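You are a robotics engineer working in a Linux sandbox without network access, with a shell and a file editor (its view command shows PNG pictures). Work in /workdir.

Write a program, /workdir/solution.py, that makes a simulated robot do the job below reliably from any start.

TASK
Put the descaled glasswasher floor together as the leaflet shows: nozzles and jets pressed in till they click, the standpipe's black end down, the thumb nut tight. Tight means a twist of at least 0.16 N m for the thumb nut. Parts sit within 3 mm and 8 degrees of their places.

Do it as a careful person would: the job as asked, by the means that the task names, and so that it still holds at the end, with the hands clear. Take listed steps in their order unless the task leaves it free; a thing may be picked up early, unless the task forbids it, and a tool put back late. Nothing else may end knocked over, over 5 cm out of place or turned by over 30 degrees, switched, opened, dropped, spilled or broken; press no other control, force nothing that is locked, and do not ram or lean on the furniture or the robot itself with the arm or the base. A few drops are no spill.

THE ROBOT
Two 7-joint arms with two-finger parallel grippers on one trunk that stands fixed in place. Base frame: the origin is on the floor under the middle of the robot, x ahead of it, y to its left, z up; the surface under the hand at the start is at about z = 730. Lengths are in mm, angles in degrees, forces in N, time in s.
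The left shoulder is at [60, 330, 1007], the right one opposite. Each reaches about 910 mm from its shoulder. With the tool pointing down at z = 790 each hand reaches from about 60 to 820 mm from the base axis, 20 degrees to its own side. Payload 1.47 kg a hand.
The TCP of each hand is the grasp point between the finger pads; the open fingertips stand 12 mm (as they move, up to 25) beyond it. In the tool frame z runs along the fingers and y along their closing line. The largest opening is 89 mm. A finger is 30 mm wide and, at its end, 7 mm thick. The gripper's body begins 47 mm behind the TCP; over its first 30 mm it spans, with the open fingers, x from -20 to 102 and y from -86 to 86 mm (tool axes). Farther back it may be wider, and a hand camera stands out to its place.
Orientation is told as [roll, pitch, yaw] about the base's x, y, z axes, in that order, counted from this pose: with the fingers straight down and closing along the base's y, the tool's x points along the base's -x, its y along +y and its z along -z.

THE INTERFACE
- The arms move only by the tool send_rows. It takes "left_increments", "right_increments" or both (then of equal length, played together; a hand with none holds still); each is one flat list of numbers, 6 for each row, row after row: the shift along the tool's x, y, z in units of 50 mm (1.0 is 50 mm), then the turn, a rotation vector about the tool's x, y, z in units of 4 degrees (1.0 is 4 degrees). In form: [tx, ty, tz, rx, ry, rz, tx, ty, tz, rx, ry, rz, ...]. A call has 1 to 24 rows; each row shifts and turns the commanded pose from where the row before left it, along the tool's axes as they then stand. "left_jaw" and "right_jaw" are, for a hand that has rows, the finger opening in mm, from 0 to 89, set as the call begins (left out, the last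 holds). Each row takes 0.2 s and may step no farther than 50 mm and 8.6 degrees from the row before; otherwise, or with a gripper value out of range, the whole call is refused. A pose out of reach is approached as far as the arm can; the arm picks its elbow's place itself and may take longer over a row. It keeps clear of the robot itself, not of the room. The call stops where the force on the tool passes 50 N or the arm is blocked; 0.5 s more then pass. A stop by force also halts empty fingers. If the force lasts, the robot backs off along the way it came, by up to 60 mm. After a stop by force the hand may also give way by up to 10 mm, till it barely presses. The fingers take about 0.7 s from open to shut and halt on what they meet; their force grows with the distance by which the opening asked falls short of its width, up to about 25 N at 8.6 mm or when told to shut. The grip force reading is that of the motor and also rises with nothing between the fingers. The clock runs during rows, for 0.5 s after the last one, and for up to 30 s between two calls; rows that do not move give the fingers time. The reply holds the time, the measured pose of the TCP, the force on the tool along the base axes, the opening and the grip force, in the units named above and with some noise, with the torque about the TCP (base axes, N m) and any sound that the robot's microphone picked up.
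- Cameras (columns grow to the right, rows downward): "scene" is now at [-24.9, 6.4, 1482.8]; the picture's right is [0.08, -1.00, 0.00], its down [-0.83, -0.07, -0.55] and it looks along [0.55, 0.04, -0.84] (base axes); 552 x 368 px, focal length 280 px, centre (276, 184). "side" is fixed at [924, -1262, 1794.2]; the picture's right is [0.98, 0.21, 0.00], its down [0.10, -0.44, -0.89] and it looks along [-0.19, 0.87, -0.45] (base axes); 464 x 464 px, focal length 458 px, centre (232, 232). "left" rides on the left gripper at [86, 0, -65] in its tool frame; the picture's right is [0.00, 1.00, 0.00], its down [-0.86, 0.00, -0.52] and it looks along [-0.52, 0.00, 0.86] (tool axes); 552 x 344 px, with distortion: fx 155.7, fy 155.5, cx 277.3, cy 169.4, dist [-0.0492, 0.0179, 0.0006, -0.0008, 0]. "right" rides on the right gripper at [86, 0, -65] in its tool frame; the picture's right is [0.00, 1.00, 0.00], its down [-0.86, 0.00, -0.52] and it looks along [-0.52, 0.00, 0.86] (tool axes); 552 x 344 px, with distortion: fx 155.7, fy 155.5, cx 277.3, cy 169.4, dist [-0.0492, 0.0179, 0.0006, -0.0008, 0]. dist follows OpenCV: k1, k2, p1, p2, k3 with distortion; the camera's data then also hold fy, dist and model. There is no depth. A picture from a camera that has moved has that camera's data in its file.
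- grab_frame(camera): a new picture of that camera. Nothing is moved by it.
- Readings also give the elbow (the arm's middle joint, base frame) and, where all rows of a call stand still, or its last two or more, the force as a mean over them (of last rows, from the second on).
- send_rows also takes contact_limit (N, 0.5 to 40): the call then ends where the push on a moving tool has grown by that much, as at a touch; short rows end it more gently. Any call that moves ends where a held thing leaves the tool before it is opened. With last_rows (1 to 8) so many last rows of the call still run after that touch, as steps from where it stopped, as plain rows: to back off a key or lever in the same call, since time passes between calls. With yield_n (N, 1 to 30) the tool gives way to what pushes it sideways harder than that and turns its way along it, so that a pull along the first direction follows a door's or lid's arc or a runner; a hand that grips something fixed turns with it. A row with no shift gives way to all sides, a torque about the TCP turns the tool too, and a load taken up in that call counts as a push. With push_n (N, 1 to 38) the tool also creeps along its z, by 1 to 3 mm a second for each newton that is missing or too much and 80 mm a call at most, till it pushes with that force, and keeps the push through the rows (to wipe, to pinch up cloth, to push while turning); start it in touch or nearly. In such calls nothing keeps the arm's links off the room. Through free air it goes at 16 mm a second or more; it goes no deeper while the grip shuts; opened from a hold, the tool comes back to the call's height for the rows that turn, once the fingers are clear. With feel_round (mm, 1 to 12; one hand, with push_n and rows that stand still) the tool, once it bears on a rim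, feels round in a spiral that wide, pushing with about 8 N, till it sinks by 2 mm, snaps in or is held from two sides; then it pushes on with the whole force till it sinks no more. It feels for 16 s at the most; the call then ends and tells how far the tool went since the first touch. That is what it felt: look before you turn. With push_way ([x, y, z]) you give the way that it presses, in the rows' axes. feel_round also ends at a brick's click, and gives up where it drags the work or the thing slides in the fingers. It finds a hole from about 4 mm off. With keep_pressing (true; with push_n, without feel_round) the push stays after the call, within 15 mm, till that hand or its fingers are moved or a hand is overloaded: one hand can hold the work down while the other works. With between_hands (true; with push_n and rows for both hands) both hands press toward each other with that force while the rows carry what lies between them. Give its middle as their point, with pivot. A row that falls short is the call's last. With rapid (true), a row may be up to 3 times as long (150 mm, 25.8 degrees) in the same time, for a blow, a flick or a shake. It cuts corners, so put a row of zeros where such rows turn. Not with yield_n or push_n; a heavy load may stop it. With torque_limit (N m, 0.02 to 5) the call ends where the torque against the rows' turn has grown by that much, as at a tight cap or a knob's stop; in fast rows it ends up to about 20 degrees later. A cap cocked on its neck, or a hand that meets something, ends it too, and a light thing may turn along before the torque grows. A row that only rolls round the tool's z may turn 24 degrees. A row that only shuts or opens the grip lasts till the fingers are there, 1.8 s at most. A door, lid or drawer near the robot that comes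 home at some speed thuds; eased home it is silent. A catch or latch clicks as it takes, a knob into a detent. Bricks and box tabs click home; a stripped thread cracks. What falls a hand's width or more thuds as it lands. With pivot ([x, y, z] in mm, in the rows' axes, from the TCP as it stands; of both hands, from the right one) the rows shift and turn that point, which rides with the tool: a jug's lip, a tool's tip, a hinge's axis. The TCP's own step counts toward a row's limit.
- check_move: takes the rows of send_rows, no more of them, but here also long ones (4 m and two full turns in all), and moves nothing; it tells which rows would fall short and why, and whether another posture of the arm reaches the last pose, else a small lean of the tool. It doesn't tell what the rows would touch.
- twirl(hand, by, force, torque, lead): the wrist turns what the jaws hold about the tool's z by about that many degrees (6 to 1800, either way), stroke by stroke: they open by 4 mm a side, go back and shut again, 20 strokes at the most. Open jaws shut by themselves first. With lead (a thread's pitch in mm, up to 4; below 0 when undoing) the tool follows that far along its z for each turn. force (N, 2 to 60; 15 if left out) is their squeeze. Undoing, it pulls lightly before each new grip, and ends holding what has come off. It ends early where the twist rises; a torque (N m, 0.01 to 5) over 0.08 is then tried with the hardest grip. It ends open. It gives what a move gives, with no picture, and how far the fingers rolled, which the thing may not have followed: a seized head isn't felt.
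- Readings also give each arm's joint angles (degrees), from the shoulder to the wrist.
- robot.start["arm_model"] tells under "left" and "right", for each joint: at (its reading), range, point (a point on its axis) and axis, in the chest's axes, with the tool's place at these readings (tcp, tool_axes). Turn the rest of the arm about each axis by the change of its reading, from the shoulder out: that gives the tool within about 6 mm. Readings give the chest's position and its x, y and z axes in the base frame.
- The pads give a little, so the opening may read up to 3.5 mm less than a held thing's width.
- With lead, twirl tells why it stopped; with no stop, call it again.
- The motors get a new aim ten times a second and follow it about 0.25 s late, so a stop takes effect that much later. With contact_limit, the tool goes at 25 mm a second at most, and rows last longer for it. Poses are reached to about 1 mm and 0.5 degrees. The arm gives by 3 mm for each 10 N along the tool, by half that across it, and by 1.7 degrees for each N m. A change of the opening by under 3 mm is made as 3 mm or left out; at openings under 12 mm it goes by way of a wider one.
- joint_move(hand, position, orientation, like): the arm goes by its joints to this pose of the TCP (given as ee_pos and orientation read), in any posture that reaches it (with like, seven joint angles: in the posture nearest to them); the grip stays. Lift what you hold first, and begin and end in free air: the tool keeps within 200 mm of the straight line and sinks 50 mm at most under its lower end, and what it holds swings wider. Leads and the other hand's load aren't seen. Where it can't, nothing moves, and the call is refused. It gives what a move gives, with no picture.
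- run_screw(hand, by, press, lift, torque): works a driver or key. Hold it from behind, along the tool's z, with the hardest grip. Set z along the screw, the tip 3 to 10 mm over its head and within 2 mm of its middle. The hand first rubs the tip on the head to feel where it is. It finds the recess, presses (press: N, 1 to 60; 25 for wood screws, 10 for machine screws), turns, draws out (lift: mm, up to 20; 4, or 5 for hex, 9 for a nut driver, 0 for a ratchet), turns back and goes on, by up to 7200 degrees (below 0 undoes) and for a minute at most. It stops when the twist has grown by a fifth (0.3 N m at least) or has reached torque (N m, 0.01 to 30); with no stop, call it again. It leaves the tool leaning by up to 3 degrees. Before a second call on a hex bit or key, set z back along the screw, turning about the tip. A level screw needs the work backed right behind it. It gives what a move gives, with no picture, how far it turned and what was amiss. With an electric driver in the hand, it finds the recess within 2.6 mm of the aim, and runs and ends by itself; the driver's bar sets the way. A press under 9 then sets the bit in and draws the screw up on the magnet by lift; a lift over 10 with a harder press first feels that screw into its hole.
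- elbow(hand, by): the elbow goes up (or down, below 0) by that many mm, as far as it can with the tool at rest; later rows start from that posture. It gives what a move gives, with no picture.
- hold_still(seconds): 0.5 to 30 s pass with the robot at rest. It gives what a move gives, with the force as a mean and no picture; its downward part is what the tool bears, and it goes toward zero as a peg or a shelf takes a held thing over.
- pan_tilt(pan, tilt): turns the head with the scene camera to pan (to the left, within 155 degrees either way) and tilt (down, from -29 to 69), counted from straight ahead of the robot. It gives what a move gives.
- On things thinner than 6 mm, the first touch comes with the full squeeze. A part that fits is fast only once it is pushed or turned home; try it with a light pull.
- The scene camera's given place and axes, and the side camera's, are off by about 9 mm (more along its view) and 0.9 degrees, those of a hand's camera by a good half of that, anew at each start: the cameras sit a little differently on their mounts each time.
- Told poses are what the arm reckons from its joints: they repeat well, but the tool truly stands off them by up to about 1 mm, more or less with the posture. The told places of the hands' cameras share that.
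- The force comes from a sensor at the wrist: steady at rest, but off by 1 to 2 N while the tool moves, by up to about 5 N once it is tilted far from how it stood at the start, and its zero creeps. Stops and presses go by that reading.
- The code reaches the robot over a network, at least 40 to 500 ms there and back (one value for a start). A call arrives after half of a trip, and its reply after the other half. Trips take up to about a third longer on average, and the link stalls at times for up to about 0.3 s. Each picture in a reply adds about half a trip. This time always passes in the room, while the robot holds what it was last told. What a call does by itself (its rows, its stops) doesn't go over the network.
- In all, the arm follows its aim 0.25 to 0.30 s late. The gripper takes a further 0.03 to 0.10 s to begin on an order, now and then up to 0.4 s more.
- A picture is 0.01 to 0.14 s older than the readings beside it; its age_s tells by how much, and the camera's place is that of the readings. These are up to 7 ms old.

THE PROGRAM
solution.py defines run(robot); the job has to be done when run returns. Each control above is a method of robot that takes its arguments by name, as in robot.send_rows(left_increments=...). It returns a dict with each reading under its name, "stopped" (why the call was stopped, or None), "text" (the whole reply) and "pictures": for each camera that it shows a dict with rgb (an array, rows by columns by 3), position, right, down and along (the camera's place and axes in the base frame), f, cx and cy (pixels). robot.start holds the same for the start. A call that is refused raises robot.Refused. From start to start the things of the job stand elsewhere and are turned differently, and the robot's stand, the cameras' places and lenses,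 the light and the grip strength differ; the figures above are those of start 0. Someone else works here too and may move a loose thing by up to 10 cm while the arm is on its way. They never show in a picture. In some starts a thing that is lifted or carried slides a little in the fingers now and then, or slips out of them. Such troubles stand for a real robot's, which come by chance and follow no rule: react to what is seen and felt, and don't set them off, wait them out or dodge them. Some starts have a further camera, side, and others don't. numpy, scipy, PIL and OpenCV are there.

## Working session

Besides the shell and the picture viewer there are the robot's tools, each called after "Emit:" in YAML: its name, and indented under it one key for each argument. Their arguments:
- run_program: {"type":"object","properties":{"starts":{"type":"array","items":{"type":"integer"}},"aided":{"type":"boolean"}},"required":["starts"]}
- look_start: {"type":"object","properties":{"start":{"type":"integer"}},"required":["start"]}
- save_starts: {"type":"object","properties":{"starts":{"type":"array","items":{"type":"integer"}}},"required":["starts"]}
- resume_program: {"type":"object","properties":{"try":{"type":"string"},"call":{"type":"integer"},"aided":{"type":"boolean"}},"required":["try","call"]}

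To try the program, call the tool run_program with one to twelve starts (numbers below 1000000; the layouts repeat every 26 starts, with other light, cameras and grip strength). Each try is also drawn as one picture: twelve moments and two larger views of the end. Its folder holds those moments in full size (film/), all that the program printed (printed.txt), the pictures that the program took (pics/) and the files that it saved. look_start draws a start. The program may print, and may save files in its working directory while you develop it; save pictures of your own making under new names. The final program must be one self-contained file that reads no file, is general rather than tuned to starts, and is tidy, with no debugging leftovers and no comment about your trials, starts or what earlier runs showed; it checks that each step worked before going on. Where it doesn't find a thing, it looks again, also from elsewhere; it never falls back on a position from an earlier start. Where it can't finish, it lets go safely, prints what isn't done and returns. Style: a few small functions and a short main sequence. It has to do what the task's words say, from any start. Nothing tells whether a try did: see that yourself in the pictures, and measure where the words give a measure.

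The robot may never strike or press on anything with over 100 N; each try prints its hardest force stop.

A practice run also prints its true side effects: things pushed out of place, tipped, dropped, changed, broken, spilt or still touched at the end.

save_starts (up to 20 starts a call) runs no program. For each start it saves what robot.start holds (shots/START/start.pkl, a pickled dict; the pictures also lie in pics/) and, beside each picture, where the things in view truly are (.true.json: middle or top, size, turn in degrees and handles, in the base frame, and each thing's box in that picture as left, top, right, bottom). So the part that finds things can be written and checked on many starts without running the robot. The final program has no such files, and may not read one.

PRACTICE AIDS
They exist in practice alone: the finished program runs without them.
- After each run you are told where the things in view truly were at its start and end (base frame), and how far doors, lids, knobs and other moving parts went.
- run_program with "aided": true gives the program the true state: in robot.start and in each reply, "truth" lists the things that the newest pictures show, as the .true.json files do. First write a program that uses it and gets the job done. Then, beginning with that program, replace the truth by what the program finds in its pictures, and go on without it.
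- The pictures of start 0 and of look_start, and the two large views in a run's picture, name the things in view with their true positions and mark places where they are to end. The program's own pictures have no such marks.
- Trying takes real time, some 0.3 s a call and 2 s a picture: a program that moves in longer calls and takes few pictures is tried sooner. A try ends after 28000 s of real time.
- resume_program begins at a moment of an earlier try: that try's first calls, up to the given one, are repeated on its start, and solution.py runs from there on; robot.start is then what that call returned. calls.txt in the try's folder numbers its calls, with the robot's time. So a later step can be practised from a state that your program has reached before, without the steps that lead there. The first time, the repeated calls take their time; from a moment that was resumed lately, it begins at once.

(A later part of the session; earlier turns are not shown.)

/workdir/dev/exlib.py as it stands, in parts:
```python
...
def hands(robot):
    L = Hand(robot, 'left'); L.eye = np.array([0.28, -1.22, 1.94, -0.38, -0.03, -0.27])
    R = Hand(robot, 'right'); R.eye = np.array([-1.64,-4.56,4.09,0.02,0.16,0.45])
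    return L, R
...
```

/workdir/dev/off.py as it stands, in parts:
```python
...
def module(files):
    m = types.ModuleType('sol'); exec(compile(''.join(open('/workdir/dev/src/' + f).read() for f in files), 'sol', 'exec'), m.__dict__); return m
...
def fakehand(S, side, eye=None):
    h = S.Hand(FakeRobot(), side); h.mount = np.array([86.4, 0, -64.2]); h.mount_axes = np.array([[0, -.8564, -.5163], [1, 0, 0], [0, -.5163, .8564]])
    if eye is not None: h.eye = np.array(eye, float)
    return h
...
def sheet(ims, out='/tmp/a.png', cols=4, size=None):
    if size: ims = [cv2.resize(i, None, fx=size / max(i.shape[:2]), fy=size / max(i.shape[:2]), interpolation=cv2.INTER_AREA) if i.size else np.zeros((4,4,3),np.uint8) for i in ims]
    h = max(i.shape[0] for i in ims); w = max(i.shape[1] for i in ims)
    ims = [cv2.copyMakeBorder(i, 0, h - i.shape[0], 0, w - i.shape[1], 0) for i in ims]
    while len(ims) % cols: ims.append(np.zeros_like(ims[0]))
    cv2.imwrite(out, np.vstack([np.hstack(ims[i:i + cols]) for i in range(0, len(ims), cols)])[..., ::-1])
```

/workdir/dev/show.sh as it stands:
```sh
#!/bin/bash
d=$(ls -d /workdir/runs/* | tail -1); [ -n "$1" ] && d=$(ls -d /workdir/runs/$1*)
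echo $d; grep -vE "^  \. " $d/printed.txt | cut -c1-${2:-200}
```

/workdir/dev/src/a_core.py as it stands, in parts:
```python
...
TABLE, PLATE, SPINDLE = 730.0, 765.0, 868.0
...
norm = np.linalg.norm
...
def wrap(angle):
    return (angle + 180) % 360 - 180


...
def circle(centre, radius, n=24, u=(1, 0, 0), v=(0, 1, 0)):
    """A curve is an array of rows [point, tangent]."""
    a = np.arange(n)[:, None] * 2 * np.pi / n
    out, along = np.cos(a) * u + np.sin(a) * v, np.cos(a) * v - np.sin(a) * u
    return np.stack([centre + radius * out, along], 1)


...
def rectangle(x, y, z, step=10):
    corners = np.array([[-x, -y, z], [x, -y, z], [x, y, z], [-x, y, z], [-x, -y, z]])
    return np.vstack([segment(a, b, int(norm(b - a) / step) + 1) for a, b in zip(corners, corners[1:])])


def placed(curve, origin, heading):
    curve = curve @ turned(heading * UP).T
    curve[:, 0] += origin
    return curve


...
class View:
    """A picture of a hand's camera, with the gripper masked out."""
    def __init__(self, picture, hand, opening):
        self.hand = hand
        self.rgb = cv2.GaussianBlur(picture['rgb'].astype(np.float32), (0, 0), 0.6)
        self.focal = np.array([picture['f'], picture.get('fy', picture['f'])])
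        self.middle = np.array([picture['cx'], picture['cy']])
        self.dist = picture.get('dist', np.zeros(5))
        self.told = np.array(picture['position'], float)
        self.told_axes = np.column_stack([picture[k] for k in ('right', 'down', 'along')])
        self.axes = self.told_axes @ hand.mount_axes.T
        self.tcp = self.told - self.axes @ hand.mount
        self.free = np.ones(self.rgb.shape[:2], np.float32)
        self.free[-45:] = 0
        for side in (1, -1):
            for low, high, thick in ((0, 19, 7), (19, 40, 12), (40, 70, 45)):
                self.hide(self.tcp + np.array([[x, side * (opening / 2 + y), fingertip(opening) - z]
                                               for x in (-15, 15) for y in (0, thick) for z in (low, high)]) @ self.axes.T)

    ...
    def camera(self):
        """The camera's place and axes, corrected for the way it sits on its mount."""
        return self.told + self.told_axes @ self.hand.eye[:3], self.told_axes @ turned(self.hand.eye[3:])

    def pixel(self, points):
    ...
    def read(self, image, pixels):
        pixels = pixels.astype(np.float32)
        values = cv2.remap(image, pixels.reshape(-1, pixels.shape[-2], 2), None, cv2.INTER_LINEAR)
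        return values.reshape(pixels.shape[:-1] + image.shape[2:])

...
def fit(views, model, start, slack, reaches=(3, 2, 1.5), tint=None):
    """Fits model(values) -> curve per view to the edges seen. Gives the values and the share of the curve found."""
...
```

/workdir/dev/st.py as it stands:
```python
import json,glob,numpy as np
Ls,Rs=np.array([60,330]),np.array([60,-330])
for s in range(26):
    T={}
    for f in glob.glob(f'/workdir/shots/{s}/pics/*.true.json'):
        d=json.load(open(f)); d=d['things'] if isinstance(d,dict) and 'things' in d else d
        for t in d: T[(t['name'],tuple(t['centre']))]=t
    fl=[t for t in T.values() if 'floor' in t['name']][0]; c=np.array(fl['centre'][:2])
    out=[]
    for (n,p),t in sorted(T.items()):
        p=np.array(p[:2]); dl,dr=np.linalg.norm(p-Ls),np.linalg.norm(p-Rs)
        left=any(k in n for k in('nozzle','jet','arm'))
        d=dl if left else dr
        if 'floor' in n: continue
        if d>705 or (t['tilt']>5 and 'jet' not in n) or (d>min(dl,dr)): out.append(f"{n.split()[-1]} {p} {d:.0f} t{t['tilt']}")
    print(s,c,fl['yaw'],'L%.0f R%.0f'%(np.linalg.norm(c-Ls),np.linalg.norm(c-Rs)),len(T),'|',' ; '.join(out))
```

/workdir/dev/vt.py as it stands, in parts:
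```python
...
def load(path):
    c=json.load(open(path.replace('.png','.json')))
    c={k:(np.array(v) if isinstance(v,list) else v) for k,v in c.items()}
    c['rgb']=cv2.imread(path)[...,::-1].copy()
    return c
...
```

```bash
cd /workdir; dev/show.sh 023_start3 200; cat runs/023_start3/printed.txt | cut -c1-260 | tail -12; cat runs/023_start10/printed.txt | cut -c1-260 | tail -16; ls runs/023_start0 runs/023_start0/pics | head -50
```

```text
/workdir/runs/023_start3
Traceback (most recent call last):
  File "solution.py", line 367, in run
    h.go([550, s * y, 950], tool_axes(-90 * s, lean), jaw=89); snap(h)
    ~~~~^^^^^^^^^^^^^^^^^^^^^^^^^^^^^^^^^^^^^^^^^^^^^^^^^^^^^
  File "solution.py", line 225, in go
    return self.follow(self.path(np.array(at, float), self.axes if axes is None else axes, step), **options)
           ~~~~~~~~~~~^^^^^^^^^^^^^^^^^^^^^^^^^^^^^^^^^^^^^^^^^^^^^^^^^^^^^^^^^^^^^^^^^^^^^^^^^^^^^^^^^^^^^^
  File "solution.py", line 206, in follow
    raise Trouble(self.reply['stopped'] or 'out of reach')
<run_path>.Trouble: out of reach
  File "<frozen runpy>", line 88, in _run_code
  File "solution.py", line 367, in run
    h.go([550, s * y, 950], tool_axes(-90 * s, lean), jaw=89); snap(h)
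    ~~~~^^^^^^^^^^^^^^^^^^^^^^^^^^^^^^^^^^^^^^^^^^^^^^^^^^^^^
  File "solution.py", line 225, in go
    return self.follow(self.path(np.array(at, float), self.axes if axes is None else axes, step), **options)
           ~~~~~~~~~~~^^^^^^^^^^^^^^^^^^^^^^^^^^^^^^^^^^^^^^^^^^^^^^^^^^^^^^^^^^^^^^^^^^^^^^^^^^^^^^^^^^^^^^
  File "solution.py", line 206, in follow
    raise Trouble(self.reply['stopped'] or 'out of reach')
<run_path>.Trouble: out of reach
Traceback (most recent call last):
  File "solution.py", line 372, in run
    h.go(c - 250 * axes @ [-0.45, 0, 0.893] - axes @ h.mount, axes); snap(h)
    ~~~~^^^^^^^^^^^^^^^^^^^^^^^^^^^^^^^^^^^^^^^^^^^^^^^^^^^^^^^^^^^
  File "solution.py", line 225, in go
    return self.follow(self.path(np.array(at, float), self.axes if axes is None else axes, step), **options)
           ~~~~~~~~~~~^^^^^^^^^^^^^^^^^^^^^^^^^^^^^^^^^^^^^^^^^^^^^^^^^^^^^^^^^^^^^^^^^^^^^^^^^^^^^^^^^^^^^^
  File "solution.py", line 206, in follow
    raise Trouble(self.reply['stopped'] or 'out of reach')
<run_path>.Trouble: out of reach
runs/023_start0:
calls.txt
film
film.png
pics
printed.txt
solution.py
survey.pkl

runs/023_start0/pics:
000_left.json
000_left.png
000_right.json
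000_right.png
000_scene.json
000_scene.png
000_side.json
000_side.png
002_left.json
002_left.png
004_right.json
004_right.png
007_left.json
007_left.png
009_left.json
009_left.png
012_left.json
012_left.png
014_left.json
014_left.png
017_left.json
017_left.png
019_left.json
019_left.png
022_right.json
022_right.png
024_right.json
024_right.png
026_right.json
026_right.png
029_right.json
029_right.png
032_right.json
032_right.png
034_right.json
034_right.png
```

View /workdir/start0/pics/000_scene.png

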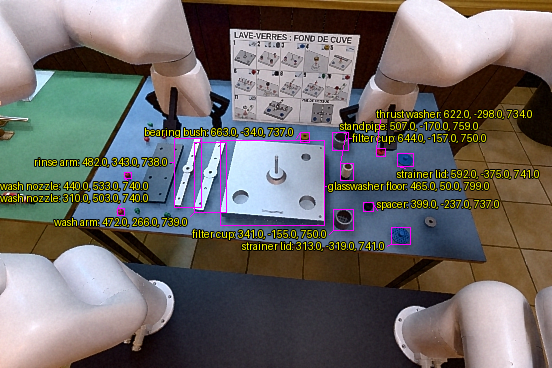

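```bash
cd /workdir; cat runs/023_start3/calls.txt | cut -c1-400; head -3 runs/023_start3/printed.txt | cut -c1-400;  cat runs/023_start10/calls.txt | cut -c1-300; grep "^  \. " runs/023_start10/printed.txt | cut -c1-400; python3 -c "
import pickle
s=pickle.load(open('shots/3/start.pkl','rb'))
print(s['text'][:1500])
import json
print(json.dumps(s['arm_model'],indent=None)[:3000])
"
```

```text
1 1.6 s hold_still
2 1.7 s grab_frame
3 3.4 s hold_still
4 3.5 s grab_frame
5 6.5 s send_rows
Traceback (most recent call last):
1 1.6 s hold_still
2 1.6 s grab_frame
3 3.2 s hold_still
4 3.3 s grab_frame
5 6.5 s send_rows
6 6.6 s grab_frame
7 8.3 s send_rows
8 8.3 s grab_frame
9 10.4 s send_rows
10 10.4 s grab_frame
11 12.7 s send_rows
12 12.8 s grab_frame
13 18.2 s send_rows
clock: 0.0
left_ee_pos: [428.7, 318.8, 1043.1]
left_orientation: [0.0, 0.0, 0.0]
left_contact_force: [0.0, 0.0, 0.0]
left_ft_torque: [0.0, 0.0, 0.0]
left_opening: 88.8
left_grasp_force: 0.1
left_joint angles: [-56.2, -33.3, 45.0, 124.6, 23.2, 81.1, 159.9]
left_elbow: [19.3, 201.0, 1272.2]
right_ee_pos: [461.5, -33.8, 1004.2]
right_orientation: [0.0, 0.0, 0.0]
right_contact_force: [0.0, 0.0, 0.0]
right_ft_torque: [0.0, 0.0, 0.0]
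right_opening: 88.8
right_grasp_force: 0.0
right_joint angles: [27.7, 4.4, 9.0, 105.6, -0.7, 70.0, -143.0]
right_elbow: [122.1, -288.0, 1294.9]
chest position: [0.1, -0.0, 1007.0]
chest axes: [[1.0, -0.0004, 0.0], [0.0004, 1.0, 0.0], [0.0, 0.0, 1.0]]
head pan, tilt: [9.1, 53.5]
{"left": {"at": [-56.17, -33.34, 44.96, 124.58, 23.17, 81.12, 159.91], "range": [[-175.0, 175.0], [-116.0, 118.0], [-175.0, 175.0], [-3.0, 181.0], [-175.0, 175.0], [-95.0, 178.0], [-175.0, 175.0]], "point": [[60.0, 330.0, 0.0], [60.0, 330.0, 0.0], [-29.7, 196.2, 244.8], [18.4, 201.4, 265.2], [357.0, 292.8, 282.9], [357.0, 292.8, 282.9], [428.4, 318.9, 185.9]], "axis": [[0.0, 0.0, -1.0], [-0.8307, 0.5568, 0.0], [0.306, 0.4565, -0.8354], [-0.259, 0.8843, 0.3884], [-0.9279, -0.3394, 0.154], [-0.3436, 0.9391, -0.0004], [-0.0005, 0.0002, 1.0]], "slides": [false, false, false, false, false, false, false], "tcp": [428.5, 318.8, 36.1], "tool_axes": [[-1.0, 0.0, -0.0005], [0.0, 1.0, -0.0002], [0.0005, -0.0002, -1.0]]}, "right": {"at": [27.74, 4.42, 9.02, 105.6, -0.72, 70.04, -143.01], "range": [[-175.0, 175.0], [-116.0, 118.0], [-175.0, 175.0], [-3.0, 181.0], [-175.0, 175.0], [-95.0, 178.0], [-175.0, 175.0]], "point": [[60.0, -330.0, 0.0], [60.0, -330.0, 0.0], [80.0, -319.5, 292.1], [121.9, -288.2, 288.1], [400.8, -79.4, 244.1], [400.8, -79.4, 244.1], [461.5, -33.6, 147.0]], "axis": [[0.0, 0.0, 1.0], [-0.4655, 0.8851, 0.0], [0.0681, 0.0358, 0.997], [-0.598, 0.8014, 0.0121], [0.7508, 0.5654, -0.3414], [-0.6015, 0.7989, 0.0002], [-0.0002, 0.0002, -1.0]], "slides": [false, false, false, false, false, false, false], "tcp": [461.5, -33.6, -2.7], "tool_axes": [[-1.0, 0.0002, 0.0002], [0.0002, 1.0, 0.0002], [-0.0002, 0.0002, -1.0]]}}
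```

```bash
cd /workdir/dev; python3 st.py | cut -c1-330; python3 - <<'E'
import pickle,glob
for s in [0,1,2,4,5,6,7,8,9,11]:
    L,T=pickle.load(open(f'/workdir/runs/023_start{s}/survey.pkl','rb'))
    print(s,len(T),[(t['name'][:14],t['centre'],t['yaw'],t['size']) for t in T if not any(k in t['name'] for k in 'nozzle jet arm cup lid bush spacer washer standpipe'.split()) or 'floor' in t['name']])
E
```

```text
0 [465.  50.] -90.0 L492 R555 16 | nozzle [619. 470.] 576 t180
1 [615.  50.] -90.0 L622 R673 16 | spacer [ 774. -134.] 740 t0 ; washer [ 763. -425.] 709 t0 ; nozzle [744. 542.] 716 t0 ; nozzle [766. 452.] 716 t0 ; nozzle [857. 411.] 801 t0
2 [658.  -9.] -88.0 L687 R679 16 | spacer [ 830. -349.] 770 t0 ; nozzle [790. 294.] 731 t0
3 [515.  79.] 0.0 L520 R612 16 | nozzle [760. 458.] 712 t0
4 [550. -41.] -89.0 L615 R569 16 | standpipe [ 791. -425.] 737 t0
5 [638.  44.] -90.0 L645 R688 16 | lid [ 849. -233.] 795 t0 ; nozzle [786. 570.] 765 t0
6 [503.   5.] 3.0 L549 R555 16 | 
7 [694. -11.] -175.0 L720 R710 16 | bush [ 864. -440.] 811 t0 ; cup [ 805. -217.] 754 t0 ; nozzle [790. 384.] 732 t0
8 [666.  44.] -91.0 L670 R712 16 | cup [ 805. -257.] 749 t0 ; standpipe [ 856. -123.] 822 t0 ; nozzle [843. 511.] 804 t0
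9 [692. -94.] 0.0 L761 R675 16 | cup [ 810. -307.] 750 t0 ; nozzle [833. 384.] 775 t0
10 [654. -41.] -90.0 L700 R661 16 | cup [ 795. -397.] 738 t0 ; nozzle [825. 263.] 768 t0
11 [ 615. -100.] -90.0 L702 R601 16 | lid [ 785. -353.] 725 t0 ; nozzle [553. 374.] 495 t90 ; nozzle [555. 195.] 513 t180
12 [558.  61.] -87.0 L566 R633 16 | spacer [ 813. -377.] 754 t0 ; nozzle [769. 439.] 717 t0
13 [ 583. -165.] -87.0 L720 R548 16 | standpipe [ 846. -570.] 822 t0 ; nozzle [824.  62.] 810 t0
14 [557.  58.] 171.0 L567 R631 16 | 
15 [662. -72.] -177.0 L724 R655 16 | cup [ 822. -388.] 764 t0 ; jet [439. -96.] 570 t90 ; spacer [ 764. -282.] 706 t0
16 [635. -82.] -91.0 L707 R626 16 | bush [ 783. -268.] 726 t0 ; standpipe [ 749. -523.] 716 t0 ; washer [ 836. -165.] 793 t0 ; nozzle [792. 377.] 734 t0
17 [556.   8.] -87.0 L591 R600 16 | nozzle [734. 379.] 676 t90
18 [538. -96.] -84.0 L640 R532 16 | 
19 [600. -96.] -92.0 L688 R589 16 | cup [ 826. -290.] 767 t0
20 [ 630. -101.] -89.0 L715 R614 16 | jet [402. -47.] 509 t90 ; nozzle [756. 115.] 728 t0
21 [ 615. -150.] -90.0 L734 R583 16 | 
22 [444. -74.] 93.0 L557 R462 16 | 
23 [659. -38.] -89.0 L703 R666 16 | nozzle [463. -30.] 540 t0 ; nozzle [783. 331.] 723 t0 ; nozzle [858. 386.] 800 t0
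24 [615.  45.] -91.0 L624 R670 16 | spacer [ 799. -287.] 740 t0
25 [564. -84.] 94.0 L652 R561 16 | bush [ 785. -195.] 737 t0 ; nozzle [784. 361.] 725 t0
0 16 [('glasswasher fl', [465.0, 50.0, 799.0], -90.0, [300.0, 280.0, 138.0])]
1 20 [('glasswasher fl', [615.0, 50.0, 799.0], -90.0, [300.0, 280.0, 138.0]), ('thumb nut', [556.0, -332.0, 738.0], 72.0, [32.0, 32.0, 16.0])]
2 20 [('glasswasher fl', [658.0, -9.0, 799.0], -88.0, [300.0, 280.0, 138.0]), ('thumb nut', [860.0, -217.0, 738.0], 12.0, [32.0, 32.0, 16.0])]
4 20 [('glasswasher fl', [550.0, -41.0, 799.0], -89.0, [300.0, 280.0, 138.0]), ('thumb nut', [434.0, -533.0, 738.0], 0.0, [32.0, 32.0, 16.0])]
5 19 [('glasswasher fl', [638.0, 44.0, 799.0], -90.0, [300.0, 280.0, 138.0])]
6 17 [('glasswasher fl', [503.0, 5.0, 799.0], 3.0, [300.0, 280.0, 138.0])]
7 20 [('glasswasher fl', [694.0, -11.0, 799.0], -175.0, [300.0, 280.0, 138.0]), ('thumb nut', [451.0, -142.0, 738.0], -5.0, [32.0, 32.0, 16.0])]
8 20 [('glasswasher fl', [666.0, 44.0, 799.0], -91.0, [300.0, 280.0, 138.0]), ('thumb nut', [546.0, -234.0, 738.0], -176.0, [32.0, 32.0, 16.0])]
9 22 [('glasswasher fl', [692.0, -94.0, 799.0], 0.0, [300.0, 280.0, 138.0]), ('thumb nut', [605.0, -496.0, 738.0], -155.0, [32.0, 32.0, 16.0]), ('player front s', [525.0, 746.0, 737.0], 0.0, [34.0, 128.0, 14.0])]
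11 21 [('glasswasher fl', [615.0, -100.0, 799.0], -90.0, [300.0, 280.0, 138.0]), ('thumb nut', [644.0, -332.0, 738.0], -5.0, [32.0, 32.0, 16.0])]
```

```bash
cd /workdir/dev; cat > sv.py <<'E'
from off import *
S=module(['a_core.py','b_exp.py'])
def load(s,run='023'):
    L,T=pickle.load(open(f'/workdir/runs/{run}_start{s}/survey.pkl','rb'))
    H={k:fakehand(S,k) for k in('left','right')}
    V=[]
    for side,p,op,m,ma in L:
        H[side].mount,H[side].mount_axes=m,ma
        V.append(S.View(p,H[side],op))
    return H,V,T
E
rm -f /tmp/a.png; python3 - <<'E'
from sv import *
H,V,T=load(2)
sheet([np.clip(v.rgb*(0.5+0.5*v.free[...,None]),0,255).astype(np.uint8) for v in V],cols=3)
E
```

```text
(no output)
```

View /tmp/a.png

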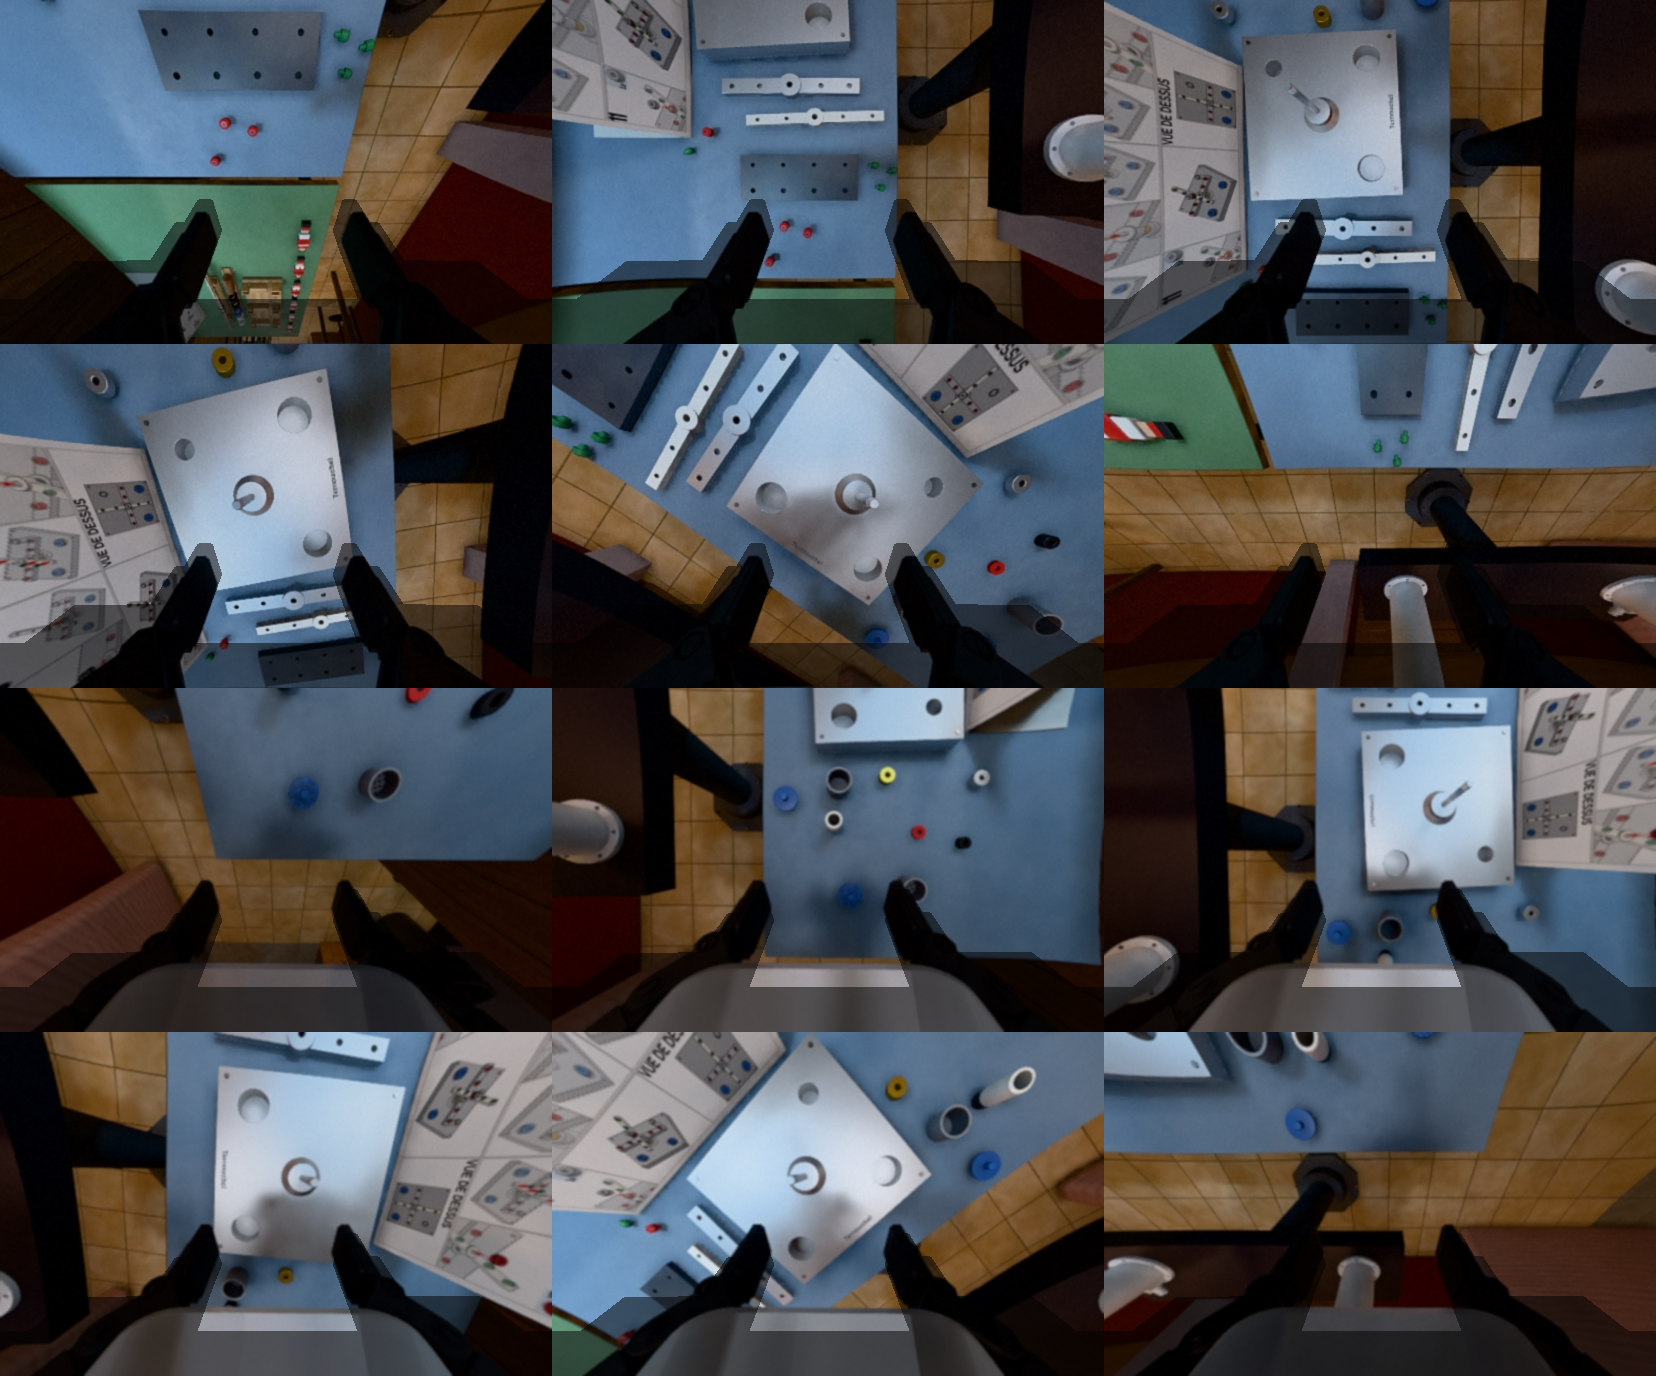

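```bash
cd /workdir/dev; rm -f /tmp/a.png; python3 - <<'E'
from sv import *
ims=[]
for s in (1,2,5,7,8,9):
    H,V,T=load(s)
    g=np.mgrid[1050:200:-2,750:-750:-2].transpose(1,2,0).astype(float)
    P=np.dstack([g,np.full(g.shape[:2],738.)])
    C=[];W=[]
    for v in V:
        v.free[-80:]=0
        uv=v.pixel(P); d=P-v.camera()[0]; r=np.linalg.norm(d,axis=2)
        w=v.read(v.free,uv)*((d@v.camera()[1][:,2])>0.42*r)*(-d[...,2]/r)**8
        C.append(v.read(v.rgb,uv));W.append(w)
    C=np.array(C);W=np.array(W); k=W.argmax(0)
    im=np.take_along_axis(C,k[None,...,None],0)[0]*(W.max(0)>1e-4)[...,None]
    ims.append(np.clip(im,0,255).astype(np.uint8))
sheet(ims,cols=2)
E
```

```text
(no output)
```

View /tmp/a.png

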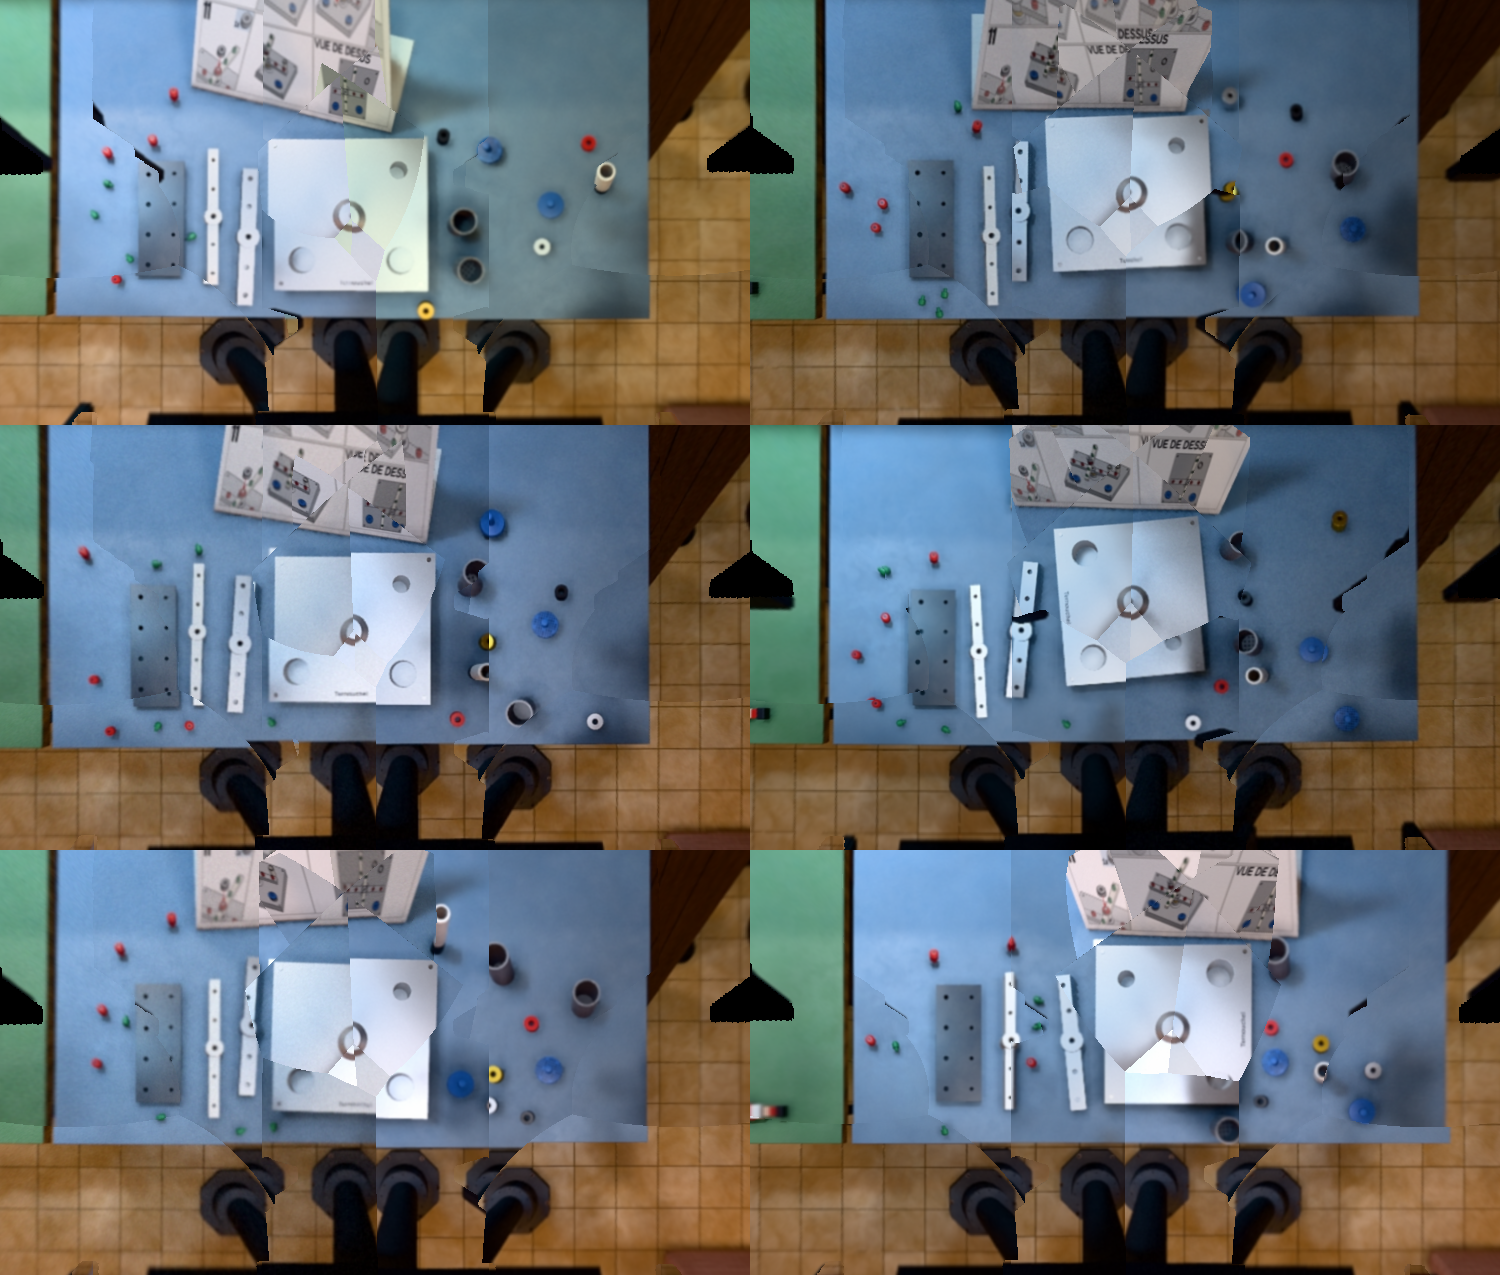

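```bash
cd /workdir/dev; sed -i 's/self.free\[-45:\] = 0/self.free[-80:] = 0/' src/a_core.py; cat > src/c_try.py <<'E'


CELL = 2.0
GRID = np.stack(np.meshgrid(np.arange(200, 1000, CELL), np.arange(-700, 750, CELL), indexing='ij'), -1)
SOCKETS = [(100, -85, 24.6), (-100, -85, 24.6), (90, 85, 15.3)]
FLOOR = np.vstack([rectangle(150, 140, PLATE), circle([0, 0, PLATE], 31.8)] + [circle([x, y, PLATE], r) for x, y, r in SOCKETS])


def from_above(views, z):
    """The level z as all views show it together: its colours, and its edges by their doubled angle."""
    points = np.dstack([GRID, np.full(GRID.shape[:2], z)])
    total = np.zeros(GRID.shape[:2] + (6,), np.float32)
    for view in views:
        pixels = view.pixel(points)
        rays = points - view.told
        weight = view.read(view.free, pixels) * (rays[..., 2] / norm(rays, axis=2)) ** 4 * (rays @ view.told_axes[:, 2] > 0.4 * norm(rays, axis=2))
        colours = view.read(view.tones(), pixels)
        dx, dy = np.gradient(colours, axis=(0, 1))
        edges = np.sum((dx + 1j * dy) ** 2, 2)
        edges /= abs(edges) + 0.01
        total += weight[..., None] * np.dstack([colours, edges.real, edges.imag, np.ones(weight.shape)])
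    total /= total[..., 5:] + 0.02
    return total[..., :3], total[..., 3:5]


def tones(self):
    rgb = self.rgb[(self.free > 0) & (self.rgb[..., 2] > self.rgb[..., 0] + 12)]
    return np.log((self.rgb + 8) / (np.median(rgb, 0) + 8))
View.tones = tones


def match(edges, curve):
    """For each cell: how well the curve, placed there, lies on edges."""
    cells = np.round(curve[:, 0, :2] / CELL).astype(int)
    size = abs(cells).max()
    stencil = np.zeros((2 * size + 1, 2 * size + 1), complex)
    np.add.at(stencil, tuple((cells + size).T), -(curve[:, 1, 0] + 1j * curve[:, 1, 1]) ** 2 / len(curve))
    return sum(cv2.filter2D(edges[..., k], -1, part, borderType=cv2.BORDER_CONSTANT) for k, part in enumerate((stencil.real, stencil.imag)))


def search(edges, curve, headings, allowed=1):
    """The place and heading at which a curve lies best on the edges, and how well."""
    best = []
    for heading in headings:
        score = match(edges, placed(curve, 0, heading)) * allowed
        best.append((score.max(), *GRID.reshape(-1, 2)[score.argmax()], heading))
    return np.array(max(best)[1:]), max(best)[0]


def calibrate(views, hands, floor):
    """Fits the plate's place together with the way each camera sits on its mount."""
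    def model(view, values):
        def shape(v):
            view.hand.eye = v[3:].reshape(2, 6)[hands.index(view.hand)]
            return placed(FLOOR, [v[0], v[1], 0], v[2])
        return shape
    values, support = fit(views, model, np.r_[floor, np.zeros(12)], np.r_[20, 20, 10, [3, 3, 3, 0.4, 0.4, 0.4] * 2], (8, 5, 3, 2, 1.5, 1.5))
    hands[0].eye, hands[1].eye = values[3:].reshape(2, 6)
    return values[:3], support
E
cat > t11.py <<'E'
import sv, time
from sv import *
S=sv.S=module(['a_core.py','b_exp.py','c_try.py']); np.set_printoptions(precision=2,suppress=True,linewidth=200)
out={}
for s in [0,1,2,4,5,6,7,8,9,11]:
    H,V,T=load(s); t0=time.time()
    tab=[V[i] for i in (0,1,2,6,7,8)]
    col,ed=S.from_above(tab,765)
    ed=cv2.GaussianBlur(ed,(0,0),1.5)
    p,q=S.search(ed,S.FLOOR,np.arange(0,360,3)); t1=time.time()
    p2,q2=S.search(ed,S.FLOOR,[a for a in np.arange(0,360,3) if abs(S.wrap(a-p[2]))>20])
    f,sup=S.calibrate([V[i] for i in (2,3,4,8,9,10)],[H['left'],H['right']],p)
    fl=[t for t in T if 'floor' in t['name']][0]
    print(s,p,round(q,2),round(q2,2),f,round(sup,2),fl['centre'][:2],fl['yaw'],H['left'].eye,H['right'].eye,round(t1-t0,1),round(time.time()-t1,1))
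    out[s]=(f,H['left'].eye,H['right'].eye)
pickle.dump(out,open('cal023.pkl','wb'))
E
python3 t11.py
```

```text
0 [464.  48. 270.] 0.46 0.37 [464.24  49.81 269.76] 0.94 [465.0, 50.0] -90.0 [ 1.37 -0.52  2.36 -0.17 -0.23  0.05] [-1.92 -4.62  4.03  0.11  0.16  0.61] 2.8 2.5
1 [616.  46. 270.] 0.44 0.36 [614.7   49.7  270.74] 0.86 [615.0, 50.0] -90.0 [ 1.08  6.04 -2.08 -0.01  0.26 -1.06] [-2.67 -5.79  3.82 -0.73  0.42 -0.39] 3.2 3.0
2 [658.  -6. 273.] 0.44 0.36 [658.72  -9.37 271.73] 0.8 [658.0, -9.0] -88.0 [ 0.33 -2.06  5.85  0.12 -0.4   0.75] [ 3.59  6.09 -7.92 -0.33 -0.66  0.59] 3.5 2.9
4 [556. -46. 270.] 0.26 0.24 [550.01 -40.84 271.37] 0.94 [550.0, -41.0] -89.0 [ 3.08  4.9   4.23 -0.02  0.79 -0.12] [ 5.48  2.5  13.26 -0.24 -0.3  -0.22] 3.9 2.8
5 [640.  52. 270.] 0.37 0.31 [638.85  43.59 269.12] 0.94 [638.0, 44.0] -90.0 [ 1.55 -6.21 -1.6   0.25  0.14  0.66] [-0.06 -4.68  3.09 -0.37 -0.18  0.66] 3.0 3.0
6 [504.   2.   3.] 0.4 0.32 [502.95   4.44   2.44] 0.93 [503.0, 5.0] 3.0 [ 2.49  0.94  5.53  0.03 -0.15 -0.11] [-1.43 -3.22 -9.26 -0.24  0.02  0.44] 3.4 3.7
7 [688. -10. 186.] 0.35 0.29 [694.33 -10.71 184.67] 0.9 [694.0, -11.0] -175.0 [ -4.5    1.19 -10.69   0.17   0.3   -0.14] [ -0.74   6.35 -11.18  -0.17  -0.4    0.85] 3.6 3.3
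8 [668.  42. 270.] 0.35 0.28 [665.72  43.63 268.79] 0.85 [666.0, 44.0] -91.0 [ 1.93 -1.86  1.27 -0.36  0.14 -0.67] [ 5.69 -2.02  9.36 -0.49 -0.21 -0.03] 5.0 3.9
9 [696. -94.   0.] 0.45 0.36 [691.68 -93.82  -0.37] 0.89 [692.0, -94.0] 0.0 [ 2.9   2.92  1.04  0.34 -0.18  0.12] [-1.55 -0.72  5.17 -0.23 -0.35 -0.09] 3.8 3.0
11 [ 616. -100.  270.] 0.35 0.3 [614.92 -99.82 269.72] 0.92 [615.0, -100.0] -90.0 [ 5.63  3.77 -2.56 -0.52 -0.2   0.54] [-3.62  4.04 -8.23 -0.23  0.44  0.33] 3.1 3.3
```

```bash
cd /workdir/dev; cat > t12.py <<'E'
import sv, time
from sv import *
S=sv.S=module(['a_core.py','b_exp.py','c_try.py']); np.set_printoptions(precision=2,suppress=True,linewidth=200)
cal=pickle.load(open('cal023.pkl','rb'))
K={'cup':(40,24,21),'lid':(11,26,7),'standpipe':(58,15,11),'bush':(15,16,5.5),'spacer':(14,13,5.5),'thrust':(8,14.5,5.5),'nut':(16,16,5.2),'nozzle':(14,9,0),'jet':(8,7,0)}
st={k:[] for k in K}; ims=[]
for s in cal:
    H,V,T=load(s); f,H['left'].eye,H['right'].eye=cal[s]
    V=[V[i] for i in (0,1,2,3,4,6,7,8,9,10)]
    for k,(h,r,b) in K.items():
        col,ed=S.from_above(V,730+h)
        cur=np.vstack([S.circle([0,0,0],x,int(2*x)+6) for x in (r,b) if x])
        m=S.match(ed,cur)
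        for t in T:
            if k in t['name']:
                d=np.linalg.norm(S.GRID-t['centre'][:2],axis=2)
                ring=(d<r-1)&(d>b+0.5)
                st[k].append(np.r_[s,col[ring].mean(0),col[d<b].mean(0) if b else [0,0,0],m[d<3].max()])
        if s in(2,8) and k in('cup','bush'): ims.append(np.clip(np.exp(col)*[90,125,165],0,255).astype(np.uint8)[::-1,::-1]); ims.append(np.dstack([np.clip(m*350,0,255).astype(np.uint8)[::-1,::-1]]*3))
for k in K:
    a=np.array(st[k]); c=a[:,1:4]; x=np.c_[c[:,0]-c[:,1],c[:,2]-c[:,1],c[:,1],a[:,5],a[:,7]]
    print(k,len(a),'r-g b-g g hole edge: mean',x.mean(0),'min',x.min(0),'max',x.max(0))
sheet(ims,cols=2)
E
rm -f /tmp/a.png; time python3 t12.py
```

```text
cup 20 r-g b-g g hole edge: mean [ 0.18 -0.1  -0.09 -1.07  0.77] min [ 0.13 -0.16 -0.34 -1.4   0.67] max [ 0.27 -0.08  0.16 -0.48  0.85]
lid 20 r-g b-g g hole edge: mean [-0.5   0.32 -0.35 -0.51  0.64] min [-0.82  0.23 -0.64 -0.8   0.56] max [-0.13  0.38 -0.16 -0.18  0.74]
standpipe 10 r-g b-g g hole edge: mean [ 0.23 -0.18  0.38 -0.69  0.85] min [ 0.19 -0.21  0.18 -1.11  0.78] max [ 0.27 -0.17  0.55 -0.36  0.9 ]
bush 10 r-g b-g g hole edge: mean [ 0.46 -1.35 -0.18 -0.96  0.82] min [ 0.38 -1.51 -0.58 -1.24  0.71] max [ 0.56 -1.28  0.01 -0.71  0.9 ]
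spacer 10 r-g b-g g hole edge: mean [ 0.18  0.03 -1.15 -1.86  0.71] min [-0.01 -0.12 -1.52 -2.26  0.52] max [ 0.36  0.22 -0.44 -1.03  0.79]
thrust 10 r-g b-g g hole edge: mean [ 1.43 -0.14 -0.94 -1.46  0.81] min [ 1.24 -0.25 -1.22 -1.84  0.66] max [ 1.58 -0.04 -0.62 -1.17  0.92]
nut 7 r-g b-g g hole edge: mean [ 0.24 -0.16  0.13 -0.75  0.82] min [ 0.17 -0.21 -0.18 -1.26  0.56] max [ 0.34 -0.13  0.48 -0.27  0.9 ]
nozzle 46 r-g b-g g hole edge: mean [ 1.12 -0.   -0.9   0.    0.57] min [ 0.03 -0.13 -1.62  0.   -0.02] max [ 1.67  0.22 -0.08  0.    0.91]
jet 31 r-g b-g g hole edge: mean [-0.68 -0.41 -0.31  0.    0.45] min [-0.98 -0.57 -0.62  0.    0.24] max [-0.42 -0.27 -0.07  0.    0.76]
real	1m17.333s
user	1m12.960s
sys	0m3.231s
```

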